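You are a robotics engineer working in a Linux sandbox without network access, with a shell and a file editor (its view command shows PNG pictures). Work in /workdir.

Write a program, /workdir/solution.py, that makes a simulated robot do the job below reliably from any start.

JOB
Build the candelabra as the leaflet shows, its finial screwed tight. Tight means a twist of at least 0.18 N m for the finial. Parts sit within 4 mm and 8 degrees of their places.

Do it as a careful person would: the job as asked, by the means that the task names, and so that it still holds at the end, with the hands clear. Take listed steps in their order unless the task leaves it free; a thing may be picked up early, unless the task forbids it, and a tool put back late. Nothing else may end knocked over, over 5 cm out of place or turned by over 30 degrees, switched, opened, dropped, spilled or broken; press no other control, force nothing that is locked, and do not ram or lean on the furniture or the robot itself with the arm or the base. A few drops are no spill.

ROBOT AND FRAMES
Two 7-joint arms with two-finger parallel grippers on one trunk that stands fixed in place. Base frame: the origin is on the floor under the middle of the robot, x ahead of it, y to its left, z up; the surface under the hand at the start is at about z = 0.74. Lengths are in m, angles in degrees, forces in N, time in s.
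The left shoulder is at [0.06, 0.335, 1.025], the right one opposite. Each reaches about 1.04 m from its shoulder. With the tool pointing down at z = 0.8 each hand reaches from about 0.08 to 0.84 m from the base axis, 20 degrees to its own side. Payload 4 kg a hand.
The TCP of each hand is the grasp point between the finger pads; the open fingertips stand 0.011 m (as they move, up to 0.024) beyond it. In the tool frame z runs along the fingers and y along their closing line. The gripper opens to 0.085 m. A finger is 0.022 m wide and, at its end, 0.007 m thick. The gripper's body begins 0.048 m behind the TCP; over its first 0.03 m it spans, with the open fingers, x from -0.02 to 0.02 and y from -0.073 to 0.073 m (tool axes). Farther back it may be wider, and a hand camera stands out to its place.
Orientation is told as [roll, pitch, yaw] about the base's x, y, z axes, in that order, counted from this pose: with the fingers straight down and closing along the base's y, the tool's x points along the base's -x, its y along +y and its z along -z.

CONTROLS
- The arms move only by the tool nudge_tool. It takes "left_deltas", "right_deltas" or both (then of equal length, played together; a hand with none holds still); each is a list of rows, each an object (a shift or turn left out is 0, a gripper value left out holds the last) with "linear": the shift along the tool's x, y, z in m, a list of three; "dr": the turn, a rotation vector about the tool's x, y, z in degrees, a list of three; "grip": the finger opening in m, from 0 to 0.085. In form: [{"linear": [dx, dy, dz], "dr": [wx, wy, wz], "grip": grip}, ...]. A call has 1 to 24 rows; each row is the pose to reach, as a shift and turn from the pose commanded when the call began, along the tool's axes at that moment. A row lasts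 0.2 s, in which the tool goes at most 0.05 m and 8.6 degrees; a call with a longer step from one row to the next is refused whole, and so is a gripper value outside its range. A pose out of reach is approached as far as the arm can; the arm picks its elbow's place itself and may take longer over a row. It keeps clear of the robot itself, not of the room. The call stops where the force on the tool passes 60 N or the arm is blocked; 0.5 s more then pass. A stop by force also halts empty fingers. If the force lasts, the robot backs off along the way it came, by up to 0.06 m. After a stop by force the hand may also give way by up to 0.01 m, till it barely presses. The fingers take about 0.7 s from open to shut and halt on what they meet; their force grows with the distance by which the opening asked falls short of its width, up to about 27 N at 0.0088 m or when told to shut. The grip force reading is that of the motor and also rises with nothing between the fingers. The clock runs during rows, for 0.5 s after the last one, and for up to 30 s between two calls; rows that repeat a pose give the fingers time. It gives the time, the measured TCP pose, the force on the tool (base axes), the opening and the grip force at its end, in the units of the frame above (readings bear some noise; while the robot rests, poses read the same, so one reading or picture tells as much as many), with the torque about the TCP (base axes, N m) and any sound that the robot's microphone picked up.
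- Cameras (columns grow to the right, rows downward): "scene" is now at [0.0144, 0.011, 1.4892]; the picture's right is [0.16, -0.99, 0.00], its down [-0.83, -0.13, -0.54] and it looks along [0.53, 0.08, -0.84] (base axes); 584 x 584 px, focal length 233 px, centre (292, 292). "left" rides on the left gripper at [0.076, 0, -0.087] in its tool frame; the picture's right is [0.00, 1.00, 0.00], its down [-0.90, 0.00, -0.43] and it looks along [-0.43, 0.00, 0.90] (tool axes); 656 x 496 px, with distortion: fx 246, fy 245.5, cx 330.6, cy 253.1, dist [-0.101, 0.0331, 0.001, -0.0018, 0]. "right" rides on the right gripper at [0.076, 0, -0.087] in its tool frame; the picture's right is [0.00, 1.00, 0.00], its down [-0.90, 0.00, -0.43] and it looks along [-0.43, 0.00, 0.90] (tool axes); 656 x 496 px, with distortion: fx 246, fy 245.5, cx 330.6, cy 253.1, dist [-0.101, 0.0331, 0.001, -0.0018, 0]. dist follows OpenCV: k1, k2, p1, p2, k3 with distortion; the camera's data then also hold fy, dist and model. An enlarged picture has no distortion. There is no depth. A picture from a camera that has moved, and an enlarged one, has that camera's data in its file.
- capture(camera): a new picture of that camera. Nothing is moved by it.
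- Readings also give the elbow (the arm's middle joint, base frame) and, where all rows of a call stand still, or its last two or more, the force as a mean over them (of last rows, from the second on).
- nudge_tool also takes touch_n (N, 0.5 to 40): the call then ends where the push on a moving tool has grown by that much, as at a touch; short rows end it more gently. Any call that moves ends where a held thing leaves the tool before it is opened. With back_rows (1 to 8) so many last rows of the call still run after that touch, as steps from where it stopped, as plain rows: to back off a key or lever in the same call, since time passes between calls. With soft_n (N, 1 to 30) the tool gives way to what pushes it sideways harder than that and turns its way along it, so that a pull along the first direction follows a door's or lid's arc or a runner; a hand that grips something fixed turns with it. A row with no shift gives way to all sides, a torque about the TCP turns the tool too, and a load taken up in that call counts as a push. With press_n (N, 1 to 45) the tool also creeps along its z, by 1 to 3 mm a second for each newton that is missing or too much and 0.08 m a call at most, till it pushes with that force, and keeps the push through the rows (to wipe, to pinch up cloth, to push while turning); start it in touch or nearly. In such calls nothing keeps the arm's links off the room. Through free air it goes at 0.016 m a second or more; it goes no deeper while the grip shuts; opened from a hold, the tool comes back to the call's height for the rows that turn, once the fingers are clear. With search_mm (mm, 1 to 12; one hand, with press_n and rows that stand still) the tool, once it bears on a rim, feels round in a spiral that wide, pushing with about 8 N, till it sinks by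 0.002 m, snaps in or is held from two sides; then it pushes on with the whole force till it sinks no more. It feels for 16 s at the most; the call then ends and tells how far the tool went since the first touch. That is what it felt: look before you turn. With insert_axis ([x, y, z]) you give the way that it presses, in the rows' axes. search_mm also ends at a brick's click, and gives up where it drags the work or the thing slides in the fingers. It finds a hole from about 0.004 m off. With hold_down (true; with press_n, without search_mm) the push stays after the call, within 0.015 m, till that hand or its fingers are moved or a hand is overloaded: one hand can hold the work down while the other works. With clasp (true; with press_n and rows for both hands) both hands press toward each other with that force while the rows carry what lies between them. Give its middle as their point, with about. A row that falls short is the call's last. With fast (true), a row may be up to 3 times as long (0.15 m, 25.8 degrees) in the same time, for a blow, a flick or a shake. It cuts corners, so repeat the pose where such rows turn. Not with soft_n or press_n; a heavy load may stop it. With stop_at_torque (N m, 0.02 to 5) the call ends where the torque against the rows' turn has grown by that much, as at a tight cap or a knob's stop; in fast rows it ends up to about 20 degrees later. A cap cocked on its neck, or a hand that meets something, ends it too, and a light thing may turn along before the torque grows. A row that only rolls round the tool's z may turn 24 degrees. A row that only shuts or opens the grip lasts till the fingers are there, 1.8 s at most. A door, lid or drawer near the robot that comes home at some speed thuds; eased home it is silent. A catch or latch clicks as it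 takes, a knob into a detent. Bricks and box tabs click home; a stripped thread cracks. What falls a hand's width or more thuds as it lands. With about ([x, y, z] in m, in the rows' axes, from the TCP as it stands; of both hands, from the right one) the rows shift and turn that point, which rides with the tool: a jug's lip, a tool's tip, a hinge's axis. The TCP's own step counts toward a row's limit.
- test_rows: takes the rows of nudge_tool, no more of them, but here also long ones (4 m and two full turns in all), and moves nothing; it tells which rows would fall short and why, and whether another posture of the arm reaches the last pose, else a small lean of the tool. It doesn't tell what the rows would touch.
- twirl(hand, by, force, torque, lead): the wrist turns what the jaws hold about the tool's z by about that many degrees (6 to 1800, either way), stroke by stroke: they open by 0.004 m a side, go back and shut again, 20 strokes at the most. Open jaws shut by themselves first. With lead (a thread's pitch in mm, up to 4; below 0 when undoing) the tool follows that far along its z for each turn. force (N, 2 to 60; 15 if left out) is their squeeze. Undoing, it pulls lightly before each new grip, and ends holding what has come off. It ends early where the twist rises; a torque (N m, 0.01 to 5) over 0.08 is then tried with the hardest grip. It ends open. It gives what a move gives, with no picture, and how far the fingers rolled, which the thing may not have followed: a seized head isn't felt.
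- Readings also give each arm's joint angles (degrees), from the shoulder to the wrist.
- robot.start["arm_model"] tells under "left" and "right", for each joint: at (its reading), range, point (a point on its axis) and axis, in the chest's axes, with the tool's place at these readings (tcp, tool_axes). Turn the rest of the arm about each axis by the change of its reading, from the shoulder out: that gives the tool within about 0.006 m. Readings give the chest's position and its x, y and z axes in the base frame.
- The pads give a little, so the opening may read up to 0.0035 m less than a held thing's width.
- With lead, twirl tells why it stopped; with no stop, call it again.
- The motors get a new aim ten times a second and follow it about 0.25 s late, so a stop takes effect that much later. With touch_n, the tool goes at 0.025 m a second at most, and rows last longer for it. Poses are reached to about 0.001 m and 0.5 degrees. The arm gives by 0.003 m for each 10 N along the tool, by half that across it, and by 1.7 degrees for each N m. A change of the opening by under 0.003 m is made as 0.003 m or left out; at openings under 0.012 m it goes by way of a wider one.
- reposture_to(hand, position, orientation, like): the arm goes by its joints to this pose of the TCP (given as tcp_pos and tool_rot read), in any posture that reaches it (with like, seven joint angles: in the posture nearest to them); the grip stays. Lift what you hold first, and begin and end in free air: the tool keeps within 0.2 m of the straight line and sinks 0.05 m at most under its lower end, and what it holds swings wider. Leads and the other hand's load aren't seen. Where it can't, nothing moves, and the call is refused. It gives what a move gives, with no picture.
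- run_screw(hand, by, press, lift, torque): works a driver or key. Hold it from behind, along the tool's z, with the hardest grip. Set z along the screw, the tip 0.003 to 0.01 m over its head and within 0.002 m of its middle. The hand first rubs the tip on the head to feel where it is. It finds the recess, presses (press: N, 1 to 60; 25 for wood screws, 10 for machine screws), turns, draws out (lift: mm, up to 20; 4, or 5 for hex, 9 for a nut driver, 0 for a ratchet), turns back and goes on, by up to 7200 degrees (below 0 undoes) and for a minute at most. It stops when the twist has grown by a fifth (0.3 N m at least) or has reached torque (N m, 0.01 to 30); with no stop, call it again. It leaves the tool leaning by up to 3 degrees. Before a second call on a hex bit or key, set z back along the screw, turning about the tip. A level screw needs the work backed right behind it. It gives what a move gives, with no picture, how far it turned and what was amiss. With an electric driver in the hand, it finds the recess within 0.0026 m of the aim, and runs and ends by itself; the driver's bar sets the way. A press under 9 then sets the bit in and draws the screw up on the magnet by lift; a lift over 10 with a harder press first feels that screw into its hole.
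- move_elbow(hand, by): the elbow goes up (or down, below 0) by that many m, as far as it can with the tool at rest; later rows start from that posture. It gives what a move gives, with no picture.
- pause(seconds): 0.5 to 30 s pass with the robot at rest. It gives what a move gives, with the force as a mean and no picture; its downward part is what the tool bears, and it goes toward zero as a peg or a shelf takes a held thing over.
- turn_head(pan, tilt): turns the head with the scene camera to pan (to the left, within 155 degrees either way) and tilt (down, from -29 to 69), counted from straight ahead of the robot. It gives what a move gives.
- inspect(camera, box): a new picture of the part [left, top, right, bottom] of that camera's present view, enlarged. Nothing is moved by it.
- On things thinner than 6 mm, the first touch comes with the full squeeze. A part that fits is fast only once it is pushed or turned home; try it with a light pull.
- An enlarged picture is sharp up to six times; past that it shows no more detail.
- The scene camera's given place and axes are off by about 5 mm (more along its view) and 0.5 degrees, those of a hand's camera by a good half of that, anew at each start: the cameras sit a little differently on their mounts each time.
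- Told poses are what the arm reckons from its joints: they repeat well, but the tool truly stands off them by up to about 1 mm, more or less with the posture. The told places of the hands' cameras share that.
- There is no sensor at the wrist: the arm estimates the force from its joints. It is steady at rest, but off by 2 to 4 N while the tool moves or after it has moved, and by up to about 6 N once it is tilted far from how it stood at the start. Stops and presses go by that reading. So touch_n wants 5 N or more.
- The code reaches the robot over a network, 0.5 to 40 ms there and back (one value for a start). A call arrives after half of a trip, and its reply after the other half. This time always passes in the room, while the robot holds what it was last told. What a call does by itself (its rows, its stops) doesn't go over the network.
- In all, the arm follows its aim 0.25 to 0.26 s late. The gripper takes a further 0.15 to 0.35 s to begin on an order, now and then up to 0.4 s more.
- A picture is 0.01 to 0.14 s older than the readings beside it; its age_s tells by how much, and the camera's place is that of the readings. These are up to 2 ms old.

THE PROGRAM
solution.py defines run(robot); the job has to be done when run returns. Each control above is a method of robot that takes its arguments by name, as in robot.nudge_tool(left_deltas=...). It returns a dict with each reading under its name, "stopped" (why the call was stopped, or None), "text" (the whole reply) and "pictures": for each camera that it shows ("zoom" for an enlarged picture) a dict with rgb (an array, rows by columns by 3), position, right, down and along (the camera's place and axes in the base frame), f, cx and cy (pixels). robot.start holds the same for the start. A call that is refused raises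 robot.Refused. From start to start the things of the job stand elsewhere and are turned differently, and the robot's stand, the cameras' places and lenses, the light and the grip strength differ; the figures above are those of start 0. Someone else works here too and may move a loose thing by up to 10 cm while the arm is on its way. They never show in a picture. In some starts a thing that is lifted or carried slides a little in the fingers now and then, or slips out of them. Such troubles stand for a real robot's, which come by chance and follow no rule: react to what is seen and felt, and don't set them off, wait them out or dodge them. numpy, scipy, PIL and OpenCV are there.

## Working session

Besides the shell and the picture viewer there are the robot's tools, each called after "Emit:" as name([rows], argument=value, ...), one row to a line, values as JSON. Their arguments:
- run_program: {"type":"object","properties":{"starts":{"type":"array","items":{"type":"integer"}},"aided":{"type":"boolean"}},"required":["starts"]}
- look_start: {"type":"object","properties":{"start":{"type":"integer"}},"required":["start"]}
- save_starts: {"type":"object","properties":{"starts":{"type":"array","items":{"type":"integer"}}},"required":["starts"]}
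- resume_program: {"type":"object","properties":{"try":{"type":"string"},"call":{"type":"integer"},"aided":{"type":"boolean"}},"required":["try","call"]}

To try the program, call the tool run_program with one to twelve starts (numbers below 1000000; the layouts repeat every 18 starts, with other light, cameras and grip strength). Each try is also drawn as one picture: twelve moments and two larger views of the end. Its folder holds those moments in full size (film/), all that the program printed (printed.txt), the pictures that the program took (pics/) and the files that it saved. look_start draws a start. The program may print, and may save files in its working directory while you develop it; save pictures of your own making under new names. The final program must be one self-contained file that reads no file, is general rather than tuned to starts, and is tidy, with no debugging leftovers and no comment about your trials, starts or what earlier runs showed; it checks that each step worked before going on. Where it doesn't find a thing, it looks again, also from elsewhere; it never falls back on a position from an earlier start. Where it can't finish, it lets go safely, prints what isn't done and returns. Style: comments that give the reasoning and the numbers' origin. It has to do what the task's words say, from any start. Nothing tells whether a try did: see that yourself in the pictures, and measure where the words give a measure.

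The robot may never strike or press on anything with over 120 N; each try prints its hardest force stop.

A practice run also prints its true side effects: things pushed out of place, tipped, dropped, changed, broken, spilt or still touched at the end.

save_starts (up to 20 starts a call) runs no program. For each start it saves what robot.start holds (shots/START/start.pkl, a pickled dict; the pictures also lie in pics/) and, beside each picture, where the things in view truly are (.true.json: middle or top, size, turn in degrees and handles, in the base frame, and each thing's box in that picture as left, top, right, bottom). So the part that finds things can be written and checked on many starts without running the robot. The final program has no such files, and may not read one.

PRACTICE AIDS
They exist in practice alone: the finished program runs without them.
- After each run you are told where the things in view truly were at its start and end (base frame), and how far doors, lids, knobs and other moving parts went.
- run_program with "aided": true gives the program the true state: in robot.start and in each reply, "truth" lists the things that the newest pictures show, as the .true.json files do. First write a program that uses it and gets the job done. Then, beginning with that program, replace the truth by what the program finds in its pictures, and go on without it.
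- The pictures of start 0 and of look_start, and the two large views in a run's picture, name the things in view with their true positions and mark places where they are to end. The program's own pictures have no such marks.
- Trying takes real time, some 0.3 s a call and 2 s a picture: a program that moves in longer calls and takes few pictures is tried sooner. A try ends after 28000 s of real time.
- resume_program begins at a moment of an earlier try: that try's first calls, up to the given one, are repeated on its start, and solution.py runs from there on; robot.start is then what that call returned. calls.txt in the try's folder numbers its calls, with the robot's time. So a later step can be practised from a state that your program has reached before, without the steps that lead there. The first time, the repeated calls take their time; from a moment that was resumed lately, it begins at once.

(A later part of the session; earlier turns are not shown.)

Emit:
run_program(starts=[71,72,73,74,75,76,77,78,79,80,81,82])

```text
start 71: the program ran to its end; ended at 901 s after 458 calls; force stops 0; side effects: none; picture: runs/039_start71/film.png
truly, at the start (base frame, m): candelabra foot middle [0.498, 0.071, 0.814], turned -93.0 degrees; crystal ball middle [0.71, 0.11, 0.765], turned 24.0 degrees; arm hub middle [0.424, 0.196, 0.753], turned -84.0 degrees; candle arm middle [0.643, -0.091, 0.768], turned 91.0 degrees; drip dish middle [0.323, 0.276, 0.749], turned 171.0 degrees; taper candle middle [0.459, 0.407, 0.81], turned -92.0 degrees; candle arm middle [0.35, -0.239, 0.777], turned 25.0 degrees; drip dish middle [0.581, 0.293, 0.749], turned -63.0 degrees; taper candle middle [0.517, 0.405, 0.81], turned -92.0 degrees; candle arm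 middle [0.531, -0.087, 0.768], turned 0.0 degrees; drip dish middle [0.338, 0.39, 0.749], turned -83.0 degrees; taper candle middle [0.575, 0.402, 0.81], turned -92.0 degrees; candle arm middle [0.379, -0.036, 0.768], turned -91.0 degrees; drip dish middle [0.7, 0.232, 0.749], turned 179.0 degrees; taper candle middle [0.633, 0.4, 0.81], turned -92.0 degrees; finial middle [0.606, 0.197, 0.753], turned 174.0 degrees
truly, at the end (base frame, m): candelabra foot middle [0.498, 0.071, 0.814], turned -93.0 degrees; crystal ball middle [0.499, 0.072, 0.825], turned 14.0 degrees; arm hub middle [0.499, 0.071, 0.863], turned -81.0 degrees; candle arm middle [0.428, 0.06, 0.885], turned -171.0 degrees; drip dish middle [0.609, 0.089, 0.898], turned 152.0 degrees; taper candle middle [0.516, -0.04, 0.958], turned -146.0 degrees; candle arm middle [0.569, 0.082, 0.885], turned 9.0 degrees; drip dish middle [0.389, 0.054, 0.898], turned -97.0 degrees; taper candle middle [0.61, 0.089, 0.958], turned -121.0 degrees; candle arm middle [0.488, 0.142, 0.885], turned 99.0 degrees; drip dish middle [0.516, -0.038, 0.898], turned -114.0 degrees; taper candle middle [0.482, 0.183, 0.958], turned -116.0 degrees; candle arm middle [0.51, 0.001, 0.885], turned -81.0 degrees; drip dish middle [0.482, 0.181, 0.898], turned 170.0 degrees; taper candle middle [0.387, 0.055, 0.958], turned -143.0 degrees; finial middle [0.498, 0.071, 0.906], turned -161.0 degrees
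The candelabra is built.

start 72: the program ran to its end; ended at 918 s after 485 calls; force stops 0; side effects: none; picture: runs/039_start72/film.png
truly, at the start (base frame, m): candelabra foot middle [0.481, 0.051, 0.814], turned -47.0 degrees; crystal ball middle [0.274, 0.256, 0.765], turned 175.0 degrees; arm hub middle [0.487, 0.223, 0.753], turned 113.0 degrees; candle arm middle [0.396, -0.322, 0.768], turned 93.0 degrees; drip dish middle [0.281, 0.381, 0.749], turned -126.0 degrees; taper candle middle [0.324, 0.462, 0.81], turned -89.0 degrees; candle arm middle [0.309, 0.011, 0.768], turned 88.0 degrees; drip dish middle [0.351, 0.277, 0.749], turned -100.0 degrees; taper candle middle [0.382, 0.463, 0.81], turned -89.0 degrees; candle arm middle [0.562, -0.238, 0.768], turned 2.0 degrees; drip dish middle [0.459, 0.578, 0.749], turned 148.0 degrees; taper candle middle [0.44, 0.464, 0.81], turned -89.0 degrees; candle arm middle [0.66, 0.158, 0.768], turned 118.0 degrees; drip dish middle [0.41, 0.374, 0.749], turned -12.0 degrees; taper candle middle [0.498, 0.465, 0.81], turned -89.0 degrees; finial middle [0.6, 0.308, 0.753], turned -134.0 degrees
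truly, at the end (base frame, m): candelabra foot middle [0.481, 0.051, 0.814], turned -48.0 degrees; crystal ball middle [0.481, 0.05, 0.825], turned 165.0 degrees; arm hub middle [0.482, 0.051, 0.863], turned 107.0 degrees; candle arm middle [0.502, -0.018, 0.885], turned -73.0 degrees; drip dish middle [0.448, 0.157, 0.898], turned -151.0 degrees; taper candle middle [0.448, 0.159, 0.958], turned -139.0 degrees; candle arm middle [0.461, 0.119, 0.885], turned 107.0 degrees; drip dish middle [0.514, -0.055, 0.898], turned -132.0 degrees; taper candle middle [0.374, 0.016, 0.958], turned -156.0 degrees; candle arm middle [0.55, 0.072, 0.885], turned 17.0 degrees; drip dish middle [0.375, 0.017, 0.898], turned 77.0 degrees; taper candle middle [0.514, -0.057, 0.958], turned -138.0 degrees; candle arm middle [0.413, 0.029, 0.885], turned -163.0 degrees; drip dish middle [0.588, 0.083, 0.898], turned -30.0 degrees; taper candle middle [0.589, 0.084, 0.958], turned -123.0 degrees; finial middle [0.481, 0.051, 0.906], turned 34.0 degrees
The candelabra is built.

start 73: the program ran to its end; ended at 1869 s after 1095 calls; force stops 0; side effects: none; picture: runs/039_start73/film.png
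truly, at the start (base frame, m): candelabra foot middle [0.572, 0.077, 0.814], turned 13.0 degrees; crystal ball middle [0.345, 0.174, 0.765], turned -180.0 degrees; arm hub middle [0.481, 0.26, 0.753], turned 87.0 degrees; candle arm middle [0.301, -0.204, 0.768], turned 135.0 degrees; drip dish middle [0.331, 0.246, 0.749], turned 180.0 degrees; taper candle middle [0.495, 0.421, 0.81], turned -76.0 degrees; candle arm middle [0.481, -0.225, 0.756], turned -43.0 degrees; drip dish middle [0.343, 0.361, 0.749], turned -66.0 degrees; taper candle middle [0.551, 0.434, 0.81], turned -76.0 degrees; candle arm middle [0.389, -0.04, 0.768], turned -172.0 degrees; drip dish middle [0.6, 0.589, 0.749], turned -139.0 degrees; taper candle middle [0.607, 0.448, 0.81], turned -76.0 degrees; candle arm middle [0.449, 0.085, 0.768], turned 98.0 degrees; drip dish middle [0.73, 0.215, 0.749], turned -85.0 degrees; taper candle middle [0.664, 0.462, 0.81], turned -76.0 degrees; finial middle [0.715, 0.067, 0.753], turned -78.0 degrees
truly, at the end (base frame, m): candelabra foot middle [0.572, 0.077, 0.814], turned 13.0 degrees; crystal ball middle [0.572, 0.076, 0.825], turned -135.0 degrees; arm hub middle [0.572, 0.077, 0.863], turned -3.0 degrees; candle arm middle [0.301, -0.204, 0.768], turned 135.0 degrees; drip dish middle [0.331, 0.246, 0.749], turned 180.0 degrees; taper candle middle [0.495, 0.421, 0.81], turned -76.0 degrees; candle arm middle [0.481, -0.225, 0.756], turned -43.0 degrees; drip dish middle [0.343, 0.361, 0.749], turned -66.0 degrees; taper candle middle [0.551, 0.434, 0.81], turned -76.0 degrees; candle arm middle [0.389, -0.04, 0.768], turned -172.0 degrees; drip dish middle [0.6, 0.589, 0.749], turned -139.0 degrees; taper candle middle [0.607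, 0.448, 0.81], turned -76.0 degrees; candle arm middle [0.449, 0.085, 0.768], turned 98.0 degrees; drip dish middle [0.73, 0.215, 0.749], turned -85.0 degrees; taper candle middle [0.664, 0.462, 0.81], turned -76.0 degrees; finial middle [0.715, 0.067, 0.753], turned -78.0 degrees
Looking again: the left hand didn't arrive: stopped in row 5 (left hand): the held thing left the tool; the commanded pose is now the measured one
Looking again: the hub isn't seen sitting in its place
Looking again: no ball is to be found
Looking again: no ball is to be found
Looking again: no ball is to be found
Looking again: no ball is to be found
Looking again: no ball is to be found
Looking again: no ball is to be found
Looking again: no ball is to be found
Looking again: no ball is to be found
Looking again: no ball is to be found
Looking again: no ball is to be found
Looking again: no ball is to be found
Looking again: no ball is to be found
Looking again: no ball is to be found
Looking again: no ball is to be found
Looking again: no ball is to be found
Not done: place the ball, place the hub, place the finial, place the arm, place the arm, place the arm, place the arm, place the dish, place the dish, place the dish, place the dish, place the candle, place the candle, place the candle, place the candle, tighten the finial.

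start 74: the program ran to its end; ended at 562 s after 282 calls; force stops 0; side effects: none; picture: runs/039_start74/film.png
truly, at the start (base frame, m): candelabra foot middle [0.518, -0.009, 0.814], turned 17.0 degrees; crystal ball middle [0.592, 0.165, 0.765], turned 147.0 degrees; arm hub middle [0.841, -0.104, 0.753], turned -170.0 degrees; candle arm middle [0.499, -0.326, 0.778], turned -99.0 degrees; drip dish middle [0.466, 0.15, 0.749], turned -13.0 degrees; taper candle middle [0.487, 0.305, 0.81], turned -88.0 degrees; candle arm middle [0.561, -0.336, 0.778], turned -99.0 degrees; drip dish middle [0.739, 0.391, 0.749], turned 88.0 degrees; taper candle middle [0.545, 0.307, 0.81], turned -88.0 degrees; candle arm middle [0.662, -0.404, 0.774], turned 73.0 degrees; drip dish middle [0.732, 0.021, 0.749], turned -12.0 degrees; taper candle middle [0.603, 0.31, 0.81], turned -88.0 degrees; candle arm middle [0.624, -0.155, 0.768], turned 7.0 degrees; drip dish middle [0.858, 0.115, 0.749], turned -174.0 degrees; taper candle middle [0.661, 0.312, 0.81], turned -88.0 degrees; finial middle [0.66, -0.08, 0.753], turned 91.0 degrees
truly, at the end (base frame, m): candelabra foot middle [0.518, -0.009, 0.814], turned 17.0 degrees; crystal ball middle [0.519, -0.009, 0.825], turned 135.0 degrees; arm hub middle [0.895, -0.116, 0.753], turned -172.0 degrees; candle arm middle [0.499, -0.326, 0.778], turned -99.0 degrees; drip dish middle [0.466, 0.15, 0.749], turned -13.0 degrees; taper candle middle [0.487, 0.305, 0.81], turned -88.0 degrees; candle arm middle [0.561, -0.336, 0.778], turned -99.0 degrees; drip dish middle [0.739, 0.391, 0.749], turned 88.0 degrees; taper candle middle [0.545, 0.307, 0.81], turned -88.0 degrees; candle arm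 middle [0.662, -0.404, 0.774], turned 73.0 degrees; drip dish middle [0.732, 0.021, 0.749], turned -12.0 degrees; taper candle middle [0.603, 0.31, 0.81], turned -88.0 degrees; candle arm middle [0.624, -0.155, 0.768], turned 7.0 degrees; drip dish middle [0.858, 0.115, 0.749], turned -174.0 degrees; taper candle middle [0.661, 0.312, 0.81], turned -88.0 degrees; finial middle [0.66, -0.08, 0.753], turned 91.0 degrees
Looking again: the fingers didn't close on the hub
Looking again: the hub can't be taken as it lies
Looking again: no hub can be taken
Looking again: no hub can be taken
Looking again: no hub can be taken
Looking again: no hub can be taken
Looking again: no hub can be taken
Looking again: no hub can be taken
Not done: place the hub, place the finial, place the arm, place the arm, place the arm, place the arm, place the dish, place the dish, place the dish, place the dish, place the candle, place the candle, place the candle, place the candle, tighten the finial.

start 75: the program ran to its end; ended at 856 s after 464 calls; force stops 0; side effects: none; picture: runs/039_start75/film.png
truly, at the start (base frame, m): candelabra foot middle [0.452, 0.0, 0.814], turned -90.0 degrees; crystal ball middle [0.447, 0.234, 0.765], turned 168.0 degrees; arm hub middle [0.447, 0.131, 0.753], turned -59.0 degrees; candle arm middle [0.273, -0.189, 0.768], turned -104.0 degrees; drip dish middle [0.423, 0.491, 0.749], turned -106.0 degrees; taper candle middle [0.443, 0.328, 0.81], turned -84.0 degrees; candle arm middle [0.588, -0.278, 0.768], turned -110.0 degrees; drip dish middle [0.633, 0.053, 0.749], turned -119.0 degrees; taper candle middle [0.501, 0.334, 0.81], turned -84.0 degrees; candle arm middle [0.289, -0.017, 0.768], turned -16.0 degrees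; drip dish middle [0.618, 0.454, 0.749], turned 165.0 degrees; taper candle middle [0.559, 0.34, 0.81], turned -84.0 degrees; candle arm middle [0.612, -0.025, 0.768], turned -177.0 degrees; drip dish middle [0.582, 0.247, 0.749], turned 86.0 degrees; taper candle middle [0.616, 0.345, 0.81], turned -84.0 degrees; finial middle [0.359, 0.225, 0.753], turned 131.0 degrees
truly, at the end (base frame, m): candelabra foot middle [0.452, 0.0, 0.814], turned -90.0 degrees; crystal ball middle [0.452, 0.0, 0.825], turned 179.0 degrees; arm hub middle [0.452, 0.0, 0.863], turned -46.0 degrees; candle arm middle [0.401, -0.049, 0.885], turned -136.0 degrees; drip dish middle [0.53, -0.08, 0.898], turned -170.0 degrees; taper candle middle [0.534, 0.078, 0.958], turned -110.0 degrees; candle arm middle [0.504, 0.05, 0.885], turned 44.0 degrees; drip dish middle [0.372, -0.077, 0.898], turned -148.0 degrees; taper candle middle [0.371, -0.079, 0.958], turned -131.0 degrees; candle arm middle [0.502, -0.051, 0.885], turned -46.0 degrees; drip dish middle [0.375, 0.08, 0.898], turned 116.0 degrees; taper candle middle [0.374, 0.082, 0.958], turned -119.0 degrees; candle arm middle [0.403, 0.052, 0.885], turned 134.0 degrees; drip dish middle [0.532, 0.077, 0.898], turned 64.0 degrees; taper candle middle [0.531, -0.081, 0.958], turned -145.0 degrees; finial middle [0.452, 0.0, 0.906], turned -157.0 degrees
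The candelabra is built.

start 76: the program ran to its end; ended at 1414 s after 749 calls; force stops 0; side effects: none; picture: runs/039_start76/film.png
truly, at the start (base frame, m): candelabra foot middle [0.697, -0.01, 0.814], turned 1.0 degrees; crystal ball middle [0.412, 0.12, 0.765], turned -84.0 degrees; arm hub middle [0.527, -0.163, 0.753], turned 88.0 degrees; candle arm middle [0.515, -0.103, 0.753], turned 158.0 degrees; drip dish middle [0.495, 0.415, 0.749], turned -144.0 degrees; taper candle middle [0.328, 0.251, 0.81], turned -72.0 degrees; candle arm middle [0.354, -0.142, 0.768], turned -85.0 degrees; drip dish middle [0.547, 0.057, 0.749], turned 137.0 degrees; taper candle middle [0.383, 0.268, 0.81], turned -72.0 degrees; candle arm middle [0.623, -0.418, 0.768], turned 69.0 degrees; drip dish middle [0.756, 0.184, 0.749], turned -36.0 degrees; taper candle middle [0.438, 0.286, 0.81], turned -72.0 degrees; candle arm middle [0.362, -0.007, 0.753], turned -20.0 degrees; drip dish middle [0.618, 0.241, 0.749], turned -59.0 degrees; taper candle middle [0.493, 0.304, 0.81], turned -72.0 degrees; finial middle [0.604, 0.394, 0.753], turned -138.0 degrees
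truly, at the end (base frame, m): candelabra foot middle [0.62, -0.031, 0.814], turned 1.0 degrees; crystal ball middle [0.62, -0.031, 0.825], turned 44.0 degrees; arm hub middle [0.62, -0.031, 0.863], turned 49.0 degrees; candle arm middle [0.667, 0.022, 0.885], turned 49.0 degrees; drip dish middle [0.703, -0.105, 0.898], turned -133.0 degrees; taper candle middle [0.546, -0.116, 0.958], turned -107.0 degrees; candle arm middle [0.573, -0.085, 0.885], turned -131.0 degrees; drip dish middle [0.546, -0.115, 0.898], turned 134.0 degrees; taper candle middle [0.705, -0.106, 0.958], turned -131.0 degrees; candle arm middle [0.673, -0.078, 0.885], turned -41.0 degrees; drip dish middle [0.694, 0.052, 0.898], turned -65.0 degrees; taper candle middle [0.695, 0.053, 0.958], turned -178.0 degrees; candle arm middle [0.566, 0.016, 0.885], turned 139.0 degrees; drip dish middle [0.536, 0.042, 0.898], turned -74.0 degrees; taper candle middle [0.535, 0.044, 0.958], turned -101.0 degrees; finial middle [0.62, -0.031, 0.906], turned -128.0 degrees
Looking again: the left hand didn't arrive: stopped in row 2 (left hand): the held thing left the tool; the commanded pose is now the measured one
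Looking again: the right hand didn't arrive: stopped in row 5 (right hand): the held thing left the tool; the commanded pose is now the measured one
The candelabra is built.

start 77: the program ran to its end; ended at 964 s after 501 calls; force stops 0; side effects: none; picture: runs/039_start77/film.png
truly, at the start (base frame, m): candelabra foot middle [0.455, 0.011, 0.814], turned -92.0 degrees; crystal ball middle [0.375, 0.521, 0.765], turned -91.0 degrees; arm hub middle [0.45, 0.163, 0.753], turned -146.0 degrees; candle arm middle [0.429, -0.291, 0.755], turned -39.0 degrees; drip dish middle [0.277, 0.236, 0.749], turned -137.0 degrees; taper candle middle [0.31, 0.42, 0.81], turned -89.0 degrees; candle arm middle [0.249, -0.286, 0.768], turned 75.0 degrees; drip dish middle [0.317, 0.114, 0.749], turned -36.0 degrees; taper candle middle [0.368, 0.421, 0.81], turned -89.0 degrees; candle arm middle [0.321, -0.02, 0.768], turned -117.0 degrees; drip dish middle [0.461, 0.334, 0.749], turned -144.0 degrees; taper candle middle [0.426, 0.422, 0.81], turned -89.0 degrees; candle arm middle [0.573, -0.05, 0.768], turned 84.0 degrees; drip dish middle [0.661, 0.224, 0.749], turned 4.0 degrees; taper candle middle [0.484, 0.423, 0.81], turned -89.0 degrees; finial middle [0.669, 0.105, 0.753], turned -143.0 degrees
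truly, at the end (base frame, m): candelabra foot middle [0.455, 0.011, 0.814], turned -92.0 degrees; crystal ball middle [0.455, 0.01, 0.825], turned 180.0 degrees; arm hub middle [0.454, 0.011, 0.863], turned -146.0 degrees; candle arm middle [0.495, -0.048, 0.885], turned -56.0 degrees; drip dish middle [0.547, 0.073, 0.898], turned -169.0 degrees; taper candle middle [0.518, -0.082, 0.958], turned -132.0 degrees; candle arm middle [0.514, 0.051, 0.885], turned 34.0 degrees; drip dish middle [0.392, 0.104, 0.898], turned -54.0 degrees; taper candle middle [0.391, 0.104, 0.958], turned -133.0 degrees; candle arm middle [0.395, -0.029, 0.885], turned -146.0 degrees; drip dish middle [0.362, -0.052, 0.898], turned 169.0 degrees; taper candle middle [0.547, 0.074, 0.958], turned -134.0 degrees; candle arm middle [0.414, 0.07, 0.885], turned 124.0 degrees; drip dish middle [0.517, -0.082, 0.898], turned -22.0 degrees; taper candle middle [0.361, -0.053, 0.958], turned -154.0 degrees; finial middle [0.455, 0.011, 0.906], turned 50.0 degrees
The candelabra is built.

start 78: the program ran to its end; ended at 925 s after 453 calls; force stops 0; side effects: none; picture: runs/039_start78/film.png
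truly, at the start (base frame, m): candelabra foot middle [0.37, -0.046, 0.814], turned 124.0 degrees; crystal ball middle [0.665, 0.016, 0.765], turned 109.0 degrees; arm hub middle [0.568, 0.017, 0.753], turned -110.0 degrees; candle arm middle [0.318, -0.333, 0.768], turned -67.0 degrees; drip dish middle [0.365, 0.238, 0.749], turned 50.0 degrees; taper candle middle [0.344, 0.403, 0.81], turned -94.0 degrees; candle arm middle [0.444, -0.279, 0.778], turned -114.0 degrees; drip dish middle [0.657, 0.213, 0.749], turned 116.0 degrees; taper candle middle [0.402, 0.398, 0.81], turned -94.0 degrees; candle arm middle [0.567, -0.336, 0.77], turned 110.0 degrees; drip dish middle [0.525, 0.271, 0.749], turned 127.0 degrees; taper candle middle [0.46, 0.394, 0.81], turned -94.0 degrees; candle arm middle [0.624, -0.094, 0.768], turned 139.0 degrees; drip dish middle [0.56, 0.111, 0.749], turned -90.0 degrees; taper candle middle [0.518, 0.39, 0.81], turned -94.0 degrees; finial middle [0.727, 0.094, 0.753], turned 99.0 degrees
truly, at the end (base frame, m): candelabra foot middle [0.37, -0.046, 0.814], turned 124.0 degrees; crystal ball middle [0.37, -0.046, 0.825], turned 44.0 degrees; arm hub middle [0.37, -0.046, 0.863], turned -92.0 degrees; candle arm middle [0.442, -0.049, 0.885], turned -2.0 degrees; drip dish middle [0.375, 0.066, 0.898], turned 38.0 degrees; taper candle middle [0.375, 0.067, 0.958], turned -144.0 degrees; candle arm middle [0.368, -0.117, 0.885], turned -92.0 degrees; drip dish middle [0.259, -0.042, 0.898], turned 72.0 degrees; taper candle middle [0.483, -0.05, 0.958], turned -138.0 degrees; candle arm middle [0.373, 0.026, 0.885], turned 88.0 degrees; drip dish middle [0.366, -0.158, 0.898], turned 80.0 degrees; taper candle middle [0.257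, -0.041, 0.958], turned -163.0 degrees; candle arm middle [0.299, -0.043, 0.885], turned 178.0 degrees; drip dish middle [0.482, -0.05, 0.898], turned -98.0 degrees; taper candle middle [0.366, -0.158, 0.958], turned -159.0 degrees; finial middle [0.37, -0.046, 0.906], turned -71.0 degrees
The candelabra is built.

start 79: the program ran to its end; ended at 891 s after 452 calls; force stops 0; side effects: none; picture: runs/039_start79/film.png
truly, at the start (base frame, m): candelabra foot middle [0.509, 0.043, 0.814], turned 36.0 degrees; crystal ball middle [0.377, -0.099, 0.765], turned 96.0 degrees; arm hub middle [0.434, 0.437, 0.753], turned 77.0 degrees; candle arm middle [0.418, -0.2, 0.773], turned -173.0 degrees; drip dish middle [0.522, 0.27, 0.749], turned -54.0 degrees; taper candle middle [0.375, 0.36, 0.81], turned -90.0 degrees; candle arm middle [0.689, 0.009, 0.768], turned -79.0 degrees; drip dish middle [0.339, 0.199, 0.749], turned 139.0 degrees; taper candle middle [0.433, 0.36, 0.81], turned -90.0 degrees; candle arm middle [0.344, 0.055, 0.768], turned -174.0 degrees; drip dish middle [0.618, 0.215, 0.749], turned -88.0 degrees; taper candle middle [0.491, 0.36, 0.81], turned -90.0 degrees; candle arm middle [0.567, -0.383, 0.768], turned 117.0 degrees; drip dish middle [0.735, 0.107, 0.749], turned 180.0 degrees; taper candle middle [0.549, 0.36, 0.81], turned -90.0 degrees; finial middle [0.649, -0.17, 0.753], turned -135.0 degrees
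truly, at the end (base frame, m): candelabra foot middle [0.509, 0.043, 0.814], turned 36.0 degrees; crystal ball middle [0.509, 0.043, 0.825], turned 105.0 degrees; arm hub middle [0.509, 0.043, 0.863], turned 35.0 degrees; candle arm middle [0.568, 0.084, 0.885], turned 35.0 degrees; drip dish middle [0.446, 0.135, 0.898], turned -68.0 degrees; taper candle middle [0.574, -0.05, 0.958], turned -149.0 degrees; candle arm middle [0.469, 0.101, 0.885], turned 125.0 degrees; drip dish middle [0.418, -0.02, 0.898], turned 126.0 degrees; taper candle middle [0.446, 0.136, 0.958], turned -124.0 degrees; candle arm middle [0.451, 0.002, 0.885], turned -145.0 degrees; drip dish middle [0.601, 0.106, 0.898], turned -96.0 degrees; taper candle middle [0.602, 0.107, 0.958], turned -109.0 degrees; candle arm middle [0.55, -0.016, 0.885], turned -55.0 degrees; drip dish middle [0.574, -0.048, 0.898], turned -164.0 degrees; taper candle middle [0.417, -0.021, 0.958], turned -137.0 degrees; finial middle [0.509, 0.043, 0.906], turned -148.0 degrees
The candelabra is built.

start 80: the program ran to its end; ended at 921 s after 468 calls; force stops 0; side effects: none; picture: runs/039_start80/film.png
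truly, at the start (base frame, m): candelabra foot middle [0.617, 0.034, 0.814], turned -93.0 degrees; crystal ball middle [0.443, 0.211, 0.765], turned -129.0 degrees; arm hub middle [0.904, 0.236, 0.753], turned 88.0 degrees; candle arm middle [0.447, -0.234, 0.772], turned 17.0 degrees; drip dish middle [0.407, 0.302, 0.749], turned 180.0 degrees; taper candle middle [0.439, 0.378, 0.81], turned -73.0 degrees; candle arm middle [0.576, -0.16, 0.773], turned 3.0 degrees; drip dish middle [0.559, 0.177, 0.749], turned 78.0 degrees; taper candle middle [0.494, 0.395, 0.81], turned -73.0 degrees; candle arm middle [0.683, -0.304, 0.768], turned 175.0 degrees; drip dish middle [0.56, 0.275, 0.749], turned -50.0 degrees; taper candle middle [0.55, 0.411, 0.81], turned -73.0 degrees; candle arm middle [0.77, 0.24, 0.768], turned 114.0 degrees; drip dish middle [0.758, 0.112, 0.749], turned 10.0 degrees; taper candle middle [0.605, 0.428, 0.81], turned -73.0 degrees; finial middle [0.693, 0.292, 0.753], turned -81.0 degrees
truly, at the end (base frame, m): candelabra foot middle [0.617, 0.034, 0.814], turned -93.0 degrees; crystal ball middle [0.618, 0.034, 0.825], turned -75.0 degrees; arm hub middle [0.617, 0.035, 0.863], turned 130.0 degrees; candle arm middle [0.562, -0.011, 0.885], turned -140.0 degrees; drip dish middle [0.702, 0.105, 0.898], turned 132.0 degrees; taper candle middle [0.704, 0.107, 0.958], turned -111.0 degrees; candle arm middle [0.672, 0.08, 0.885], turned 40.0 degrees; drip dish middle [0.531, -0.036, 0.898], turned 57.0 degrees; taper candle middle [0.53, -0.037, 0.958], turned -115.0 degrees; candle arm middle [0.663, -0.02, 0.885], turned -50.0 degrees; drip dish middle [0.547, 0.12, 0.898], turned -65.0 degrees; taper candle middle [0.545, 0.122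, 0.958], turned -99.0 degrees; candle arm middle [0.572, 0.09, 0.885], turned 130.0 degrees; drip dish middle [0.688, -0.052, 0.898], turned 20.0 degrees; taper candle middle [0.688, -0.053, 0.958], turned -82.0 degrees; finial middle [0.617, 0.034, 0.906], turned -127.0 degrees
The candelabra is built.

start 81: the program ran to its end; ended at 1179 s after 627 calls; force stops 0; side effects: none; picture: runs/039_start81/film.png
truly, at the start (base frame, m): candelabra foot middle [0.606, 0.048, 0.814], turned 89.0 degrees; crystal ball middle [0.384, 0.34, 0.765], turned 168.0 degrees; arm hub middle [0.46, 0.162, 0.753], turned -125.0 degrees; candle arm middle [0.677, -0.129, 0.768], turned 110.0 degrees; drip dish middle [0.669, 0.295, 0.749], turned 121.0 degrees; taper candle middle [0.425, 0.41, 0.81], turned -90.0 degrees; candle arm middle [0.465, -0.287, 0.772], turned 86.0 degrees; drip dish middle [0.457, 0.535, 0.749], turned -19.0 degrees; taper candle middle [0.483, 0.41, 0.81], turned -90.0 degrees; candle arm middle [0.449, -0.042, 0.768], turned 40.0 degrees; drip dish middle [0.55, 0.286, 0.749], turned -149.0 degrees; taper candle middle [0.541, 0.41, 0.81], turned -90.0 degrees; candle arm middle [0.573, -0.212, 0.758], turned 65.0 degrees; drip dish middle [0.781, 0.102, 0.749], turned -10.0 degrees; taper candle middle [0.599, 0.41, 0.81], turned -90.0 degrees; finial middle [0.793, 0.338, 0.753], turned -142.0 degrees
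truly, at the end (base frame, m): candelabra foot middle [0.606, 0.048, 0.814], turned 89.0 degrees; crystal ball middle [0.606, 0.048, 0.825], turned -122.0 degrees; arm hub middle [0.607, 0.048, 0.863], turned -146.0 degrees; candle arm middle [0.548, 0.008, 0.885], turned -146.0 degrees; drip dish middle [0.699, 0.109, 0.898], turned 124.0 degrees; taper candle middle [0.671, -0.046, 0.958], turned -100.0 degrees; candle arm middle [0.666, 0.088, 0.885], turned 34.0 degrees; drip dish middle [0.67, -0.044, 0.898], turned -51.0 degrees; taper candle middle [0.7, 0.112, 0.958], turned -42.0 degrees; candle arm middle [0.567, 0.107, 0.885], turned 124.0 degrees; drip dish middle [0.545, 0.139, 0.898], turned -160.0 degrees; taper candle middle [0.544, 0.141, 0.958], turned -117.0 degrees; candle arm middle [0.647, -0.011, 0.885], turned -56.0 degrees; drip dish middle [0.515, -0.014, 0.898], turned -81.0 degrees; taper candle middle [0.513, -0.015, 0.958], turned -134.0 degrees; finial middle [0.606, 0.048, 0.906], turned -175.0 degrees
Looking again: the left hand didn't arrive: stopped in row 1 (left hand): the held thing left the tool; the commanded pose is now the measured one
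Looking again: the right hand didn't arrive: stopped in row 10 (right hand): the force on the tool changed by as much as was asked; the commanded pose now lies on the row's line, as far along as the tool got
The candelabra is built.

start 82: the program ran to its end; ended at 984 s after 515 calls; force stops 0; side effects: none; picture: runs/039_start82/film.png
truly, at the start (base frame, m): candelabra foot middle [0.491, -0.033, 0.814], turned -98.0 degrees; crystal ball middle [0.515, 0.142, 0.765], turned 42.0 degrees; arm hub middle [0.816, 0.204, 0.753], turned 146.0 degrees; candle arm middle [0.328, -0.231, 0.769], turned 166.0 degrees; drip dish middle [0.565, 0.238, 0.749], turned 126.0 degrees; taper candle middle [0.426, 0.362, 0.81], turned -90.0 degrees; candle arm middle [0.427, -0.245, 0.778], turned -92.0 degrees; drip dish middle [0.337, 0.194, 0.749], turned 78.0 degrees; taper candle middle [0.484, 0.362, 0.81], turned -90.0 degrees; candle arm middle [0.336, -0.115, 0.768], turned 152.0 degrees; drip dish middle [0.623, -0.029, 0.749], turned 160.0 degrees; taper candle middle [0.542, 0.362, 0.81], turned -90.0 degrees; candle arm middle [0.637, -0.31, 0.768], turned 85.0 degrees; drip dish middle [0.703, 0.123, 0.749], turned -53.0 degrees; taper candle middle [0.6, 0.362, 0.81], turned -90.0 degrees; finial middle [0.413, 0.204, 0.753], turned -119.0 degrees
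truly, at the end (base frame, m): candelabra foot middle [0.491, -0.033, 0.814], turned -98.0 degrees; crystal ball middle [0.491, -0.033, 0.825], turned 29.0 degrees; arm hub middle [0.49, -0.034, 0.863], turned 144.0 degrees; candle arm middle [0.548, -0.076, 0.885], turned -36.0 degrees; drip dish middle [0.557, 0.056, 0.898], turned 119.0 degrees; taper candle middle [0.423, -0.124, 0.958], turned -144.0 degrees; candle arm middle [0.448, -0.091, 0.885], turned -126.0 degrees; drip dish middle [0.581, -0.1, 0.898], turned 40.0 degrees; taper candle middle [0.558, 0.057, 0.958], turned -114.0 degrees; candle arm middle [0.433, 0.009, 0.885], turned 144.0 degrees; drip dish middle [0.424, -0.123, 0.898], turned 161.0 degrees; taper candle middle [0.399, 0.034, 0.958], turned -140.0 degrees; candle arm middle [0.533, 0.024, 0.885], turned 54.0 degrees; drip dish middle [0.401, 0.032, 0.898], turned -81.0 degrees; taper candle middle [0.581, -0.101, 0.958], turned -148.0 degrees; finial middle [0.491, -0.033, 0.906], turned 82.0 degrees
Looking again: the fingers didn't close on the ball
The candelabra is built.
```

```bash
cd /workdir; ls runs/039_start73/pics | grep -c png; ls runs/039_start73/pics | grep png | head -70 | tr '\n' ' '; echo; grep -n -E "inspect|capture" runs/039_start73/calls.txt | awk '{printf "%s:%s ", $1,$2}' | cut -c1-1200; ls runs/039_start73 runs/039_start74/film
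```

```text
287
000_left.png 000_right.png 000_scene.png 001_left.png 002_right.png 003_scene.png 012_zoom.png 013_zoom.png 014_zoom.png 015_zoom.png 016_zoom.png 017_zoom.png 024_zoom.png 028_zoom.png 033_zoom.png 038_zoom.png 048_zoom.png 053_zoom.png 057_zoom.png 062_zoom.png 070_zoom.png 082_zoom.png 091_zoom.png 097_zoom.png 1003_zoom.png 1009_zoom.png 1014_zoom.png 1021_zoom.png 1025_zoom.png 1033_zoom.png 1034_zoom.png 1035_zoom.png 1036_zoom.png 1037_zoom.png 1038_zoom.png 1042_zoom.png 1046_zoom.png 1050_zoom.png 1054_zoom.png 1061_zoom.png 1066_zoom.png 1072_zoom.png 1076_zoom.png 1082_zoom.png 1086_zoom.png 1091_zoom.png 1092_zoom.png 1093_zoom.png 1094_zoom.png 1095_zoom.png 1096_zoom.png 1100_zoom.png 1104_zoom.png 1111_zoom.png 1119_zoom.png 1123_zoom.png 1130_zoom.png 1134_zoom.png 113_zoom.png 1140_zoom.png 1144_zoom.png 114_zoom.png 1150_zoom.png 1154_zoom.png 115_zoom.png 116_zoom.png 117_zoom.png 118_zoom.png 124_zoom.png 128_zoom.png 
1:1:0.1 2:2:0.1 3:3:0.1 10:10:18.8 11:11:18.8 12:12:18.8 13:13:18.8 14:14:18.9 15:15:18.9 20:20:46.5 24:24:50.4 28:28:54.3 32:32:58.5 40:40:73.2 44:44:77.1 48:48:80.9 52:52:85.7 59:59:95.0 69:69:108.4 76:76:122.0 81:81:127.2 95:95:144.5 96:96:144.5 97:97:144.6 98:98:144.6 99:99:144.6 100:100:144.6 105:105:155.2 109:109:159.2 114:114:178.1 119:119:185.7 129:129:200.8 134:134:205.6 145:145:230.1 150:150:238.6 151:151:238.7 152:152:238.7 153:153:238.7 154:154:238.7 155:155:238.7 160:160:250.1 164:164:254.2 168:168:264.8 172:172:270.6 176:176:283.3 180:180:289.1 184:184:314.2 188:188:319.5 195:195:333.5 199:199:338.8 205:205:347.4 209:209:351.3 216:216:364.0 220:220:368.0 226:226:375.7 227:227:375.7 228:228:375.7 229:229:375.7 230:230:375.7 231:231:375.8 236:236:386.8 240:240:391.5 247:247:418.9 254:254:431.8 258:258:436.2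 264:264:448.7 268:268:453.4 274:274:463.1 278:278:467.0 284:284:478.3 288:288:481.5 294:294:490.0 295:295:490.1 296:296:490.1 297:297:490.1 298:298:490.1 299:299:490.1 304:304:500.5 308:308:504.6 316:316:533.7 323:323:545.3 327:327:549.7 334:334:563.8 338:338:569.0 344:344:577.7 348:348:583.6 355:355:596.1 359:359:599.4 363:363:606.2 364:364:606.2 365:365:606.2 366:3
runs/039_start73:
calls.txt
film
film.png
pics
printed.txt
solution.py

runs/039_start74/film:
00_0s.png
01_36s.png
02_55s.png
03_80s.png
04_107s.png
05_137s.png
06_164s.png
07_223s.png
08_298s.png
09_397s.png
10_475s.png
11_562s.png
```

View /workdir/runs/039_start74/film.png

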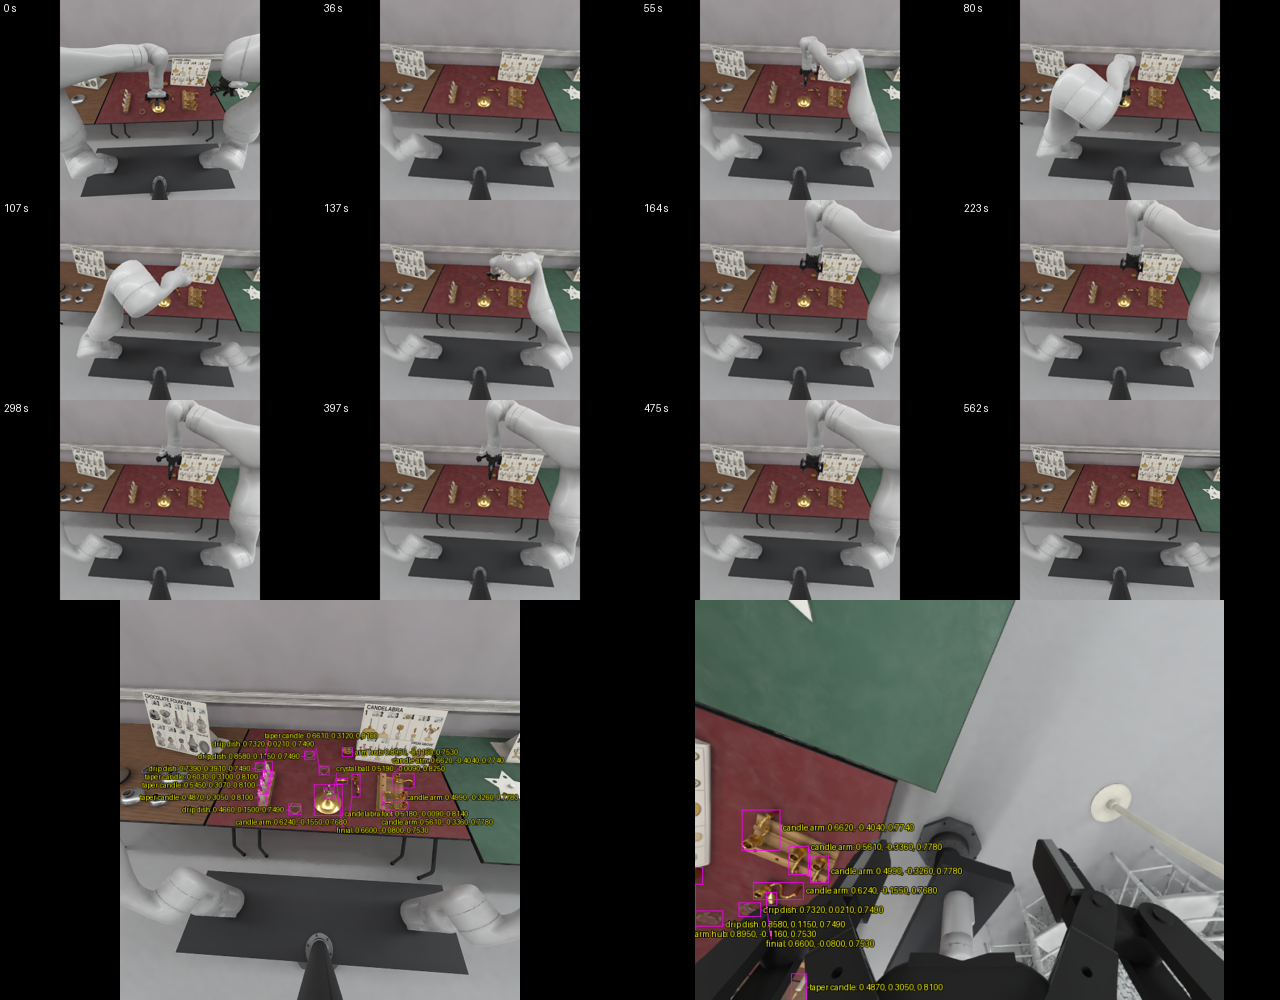

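```bash
cd /workdir; wc -l dev/src/*.py solution.py; ls runs | tail -15; cat runs/039_start73/printed.txt; cat runs/039_start74/printed.txt
```

```text
    11 dev/src/00_head.py
    87 dev/src/10_geometry.py
   142 dev/src/20_shapes.py
    44 dev/src/25_gripper.py
   202 dev/src/30_vision.py
   241 dev/src/40_search.py
   251 dev/src/50_hand.py
   289 dev/src/60_plan.py
   295 dev/src/70_bench.py
   630 dev/src/80_job.py
   104 dev/src/95_dev.py
  2154 solution.py
  4450 total
038_start66
038_start67
038_start68
039_start71
039_start72
039_start73
039_start74
039_start75
039_start76
039_start77
039_start78
039_start79
039_start80
039_start81
039_start82
Looking again: the left hand didn't arrive: stopped in row 5 (left hand): the held thing left the tool; the commanded pose is now the measured one
Looking again: the hub isn't seen sitting in its place
Looking again: no ball is to be found
Looking again: no ball is to be found
Looking again: no ball is to be found
Looking again: no ball is to be found
Looking again: no ball is to be found
Looking again: no ball is to be found
Looking again: no ball is to be found
Looking again: no ball is to be found
Looking again: no ball is to be found
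Looking again: no ball is to be found
Looking again: no ball is to be found
Looking again: no ball is to be found
Looking again: no ball is to be found
Looking again: no ball is to be found
Looking again: no ball is to be found
Not done: place the ball, place the hub, place the finial, place the arm, place the arm, place the arm, place the arm, place the dish, place the dish, place the dish, place the dish, place the candle, place the candle, place the candle, place the candle, tighten the finial.
Looking again: the fingers didn't close on the hub
Looking again: the hub can't be taken as it lies
Looking again: no hub can be taken
Looking again: no hub can be taken
Looking again: no hub can be taken
Looking again: no hub can be taken
Looking again: no hub can be taken
Looking again: no hub can be taken
Not done: place the hub, place the finial, place the arm, place the arm, place the arm, place the arm, place the dish, place the dish, place the dish, place the dish, place the candle, place the candle, place the candle, place the candle, tighten the finial.
```

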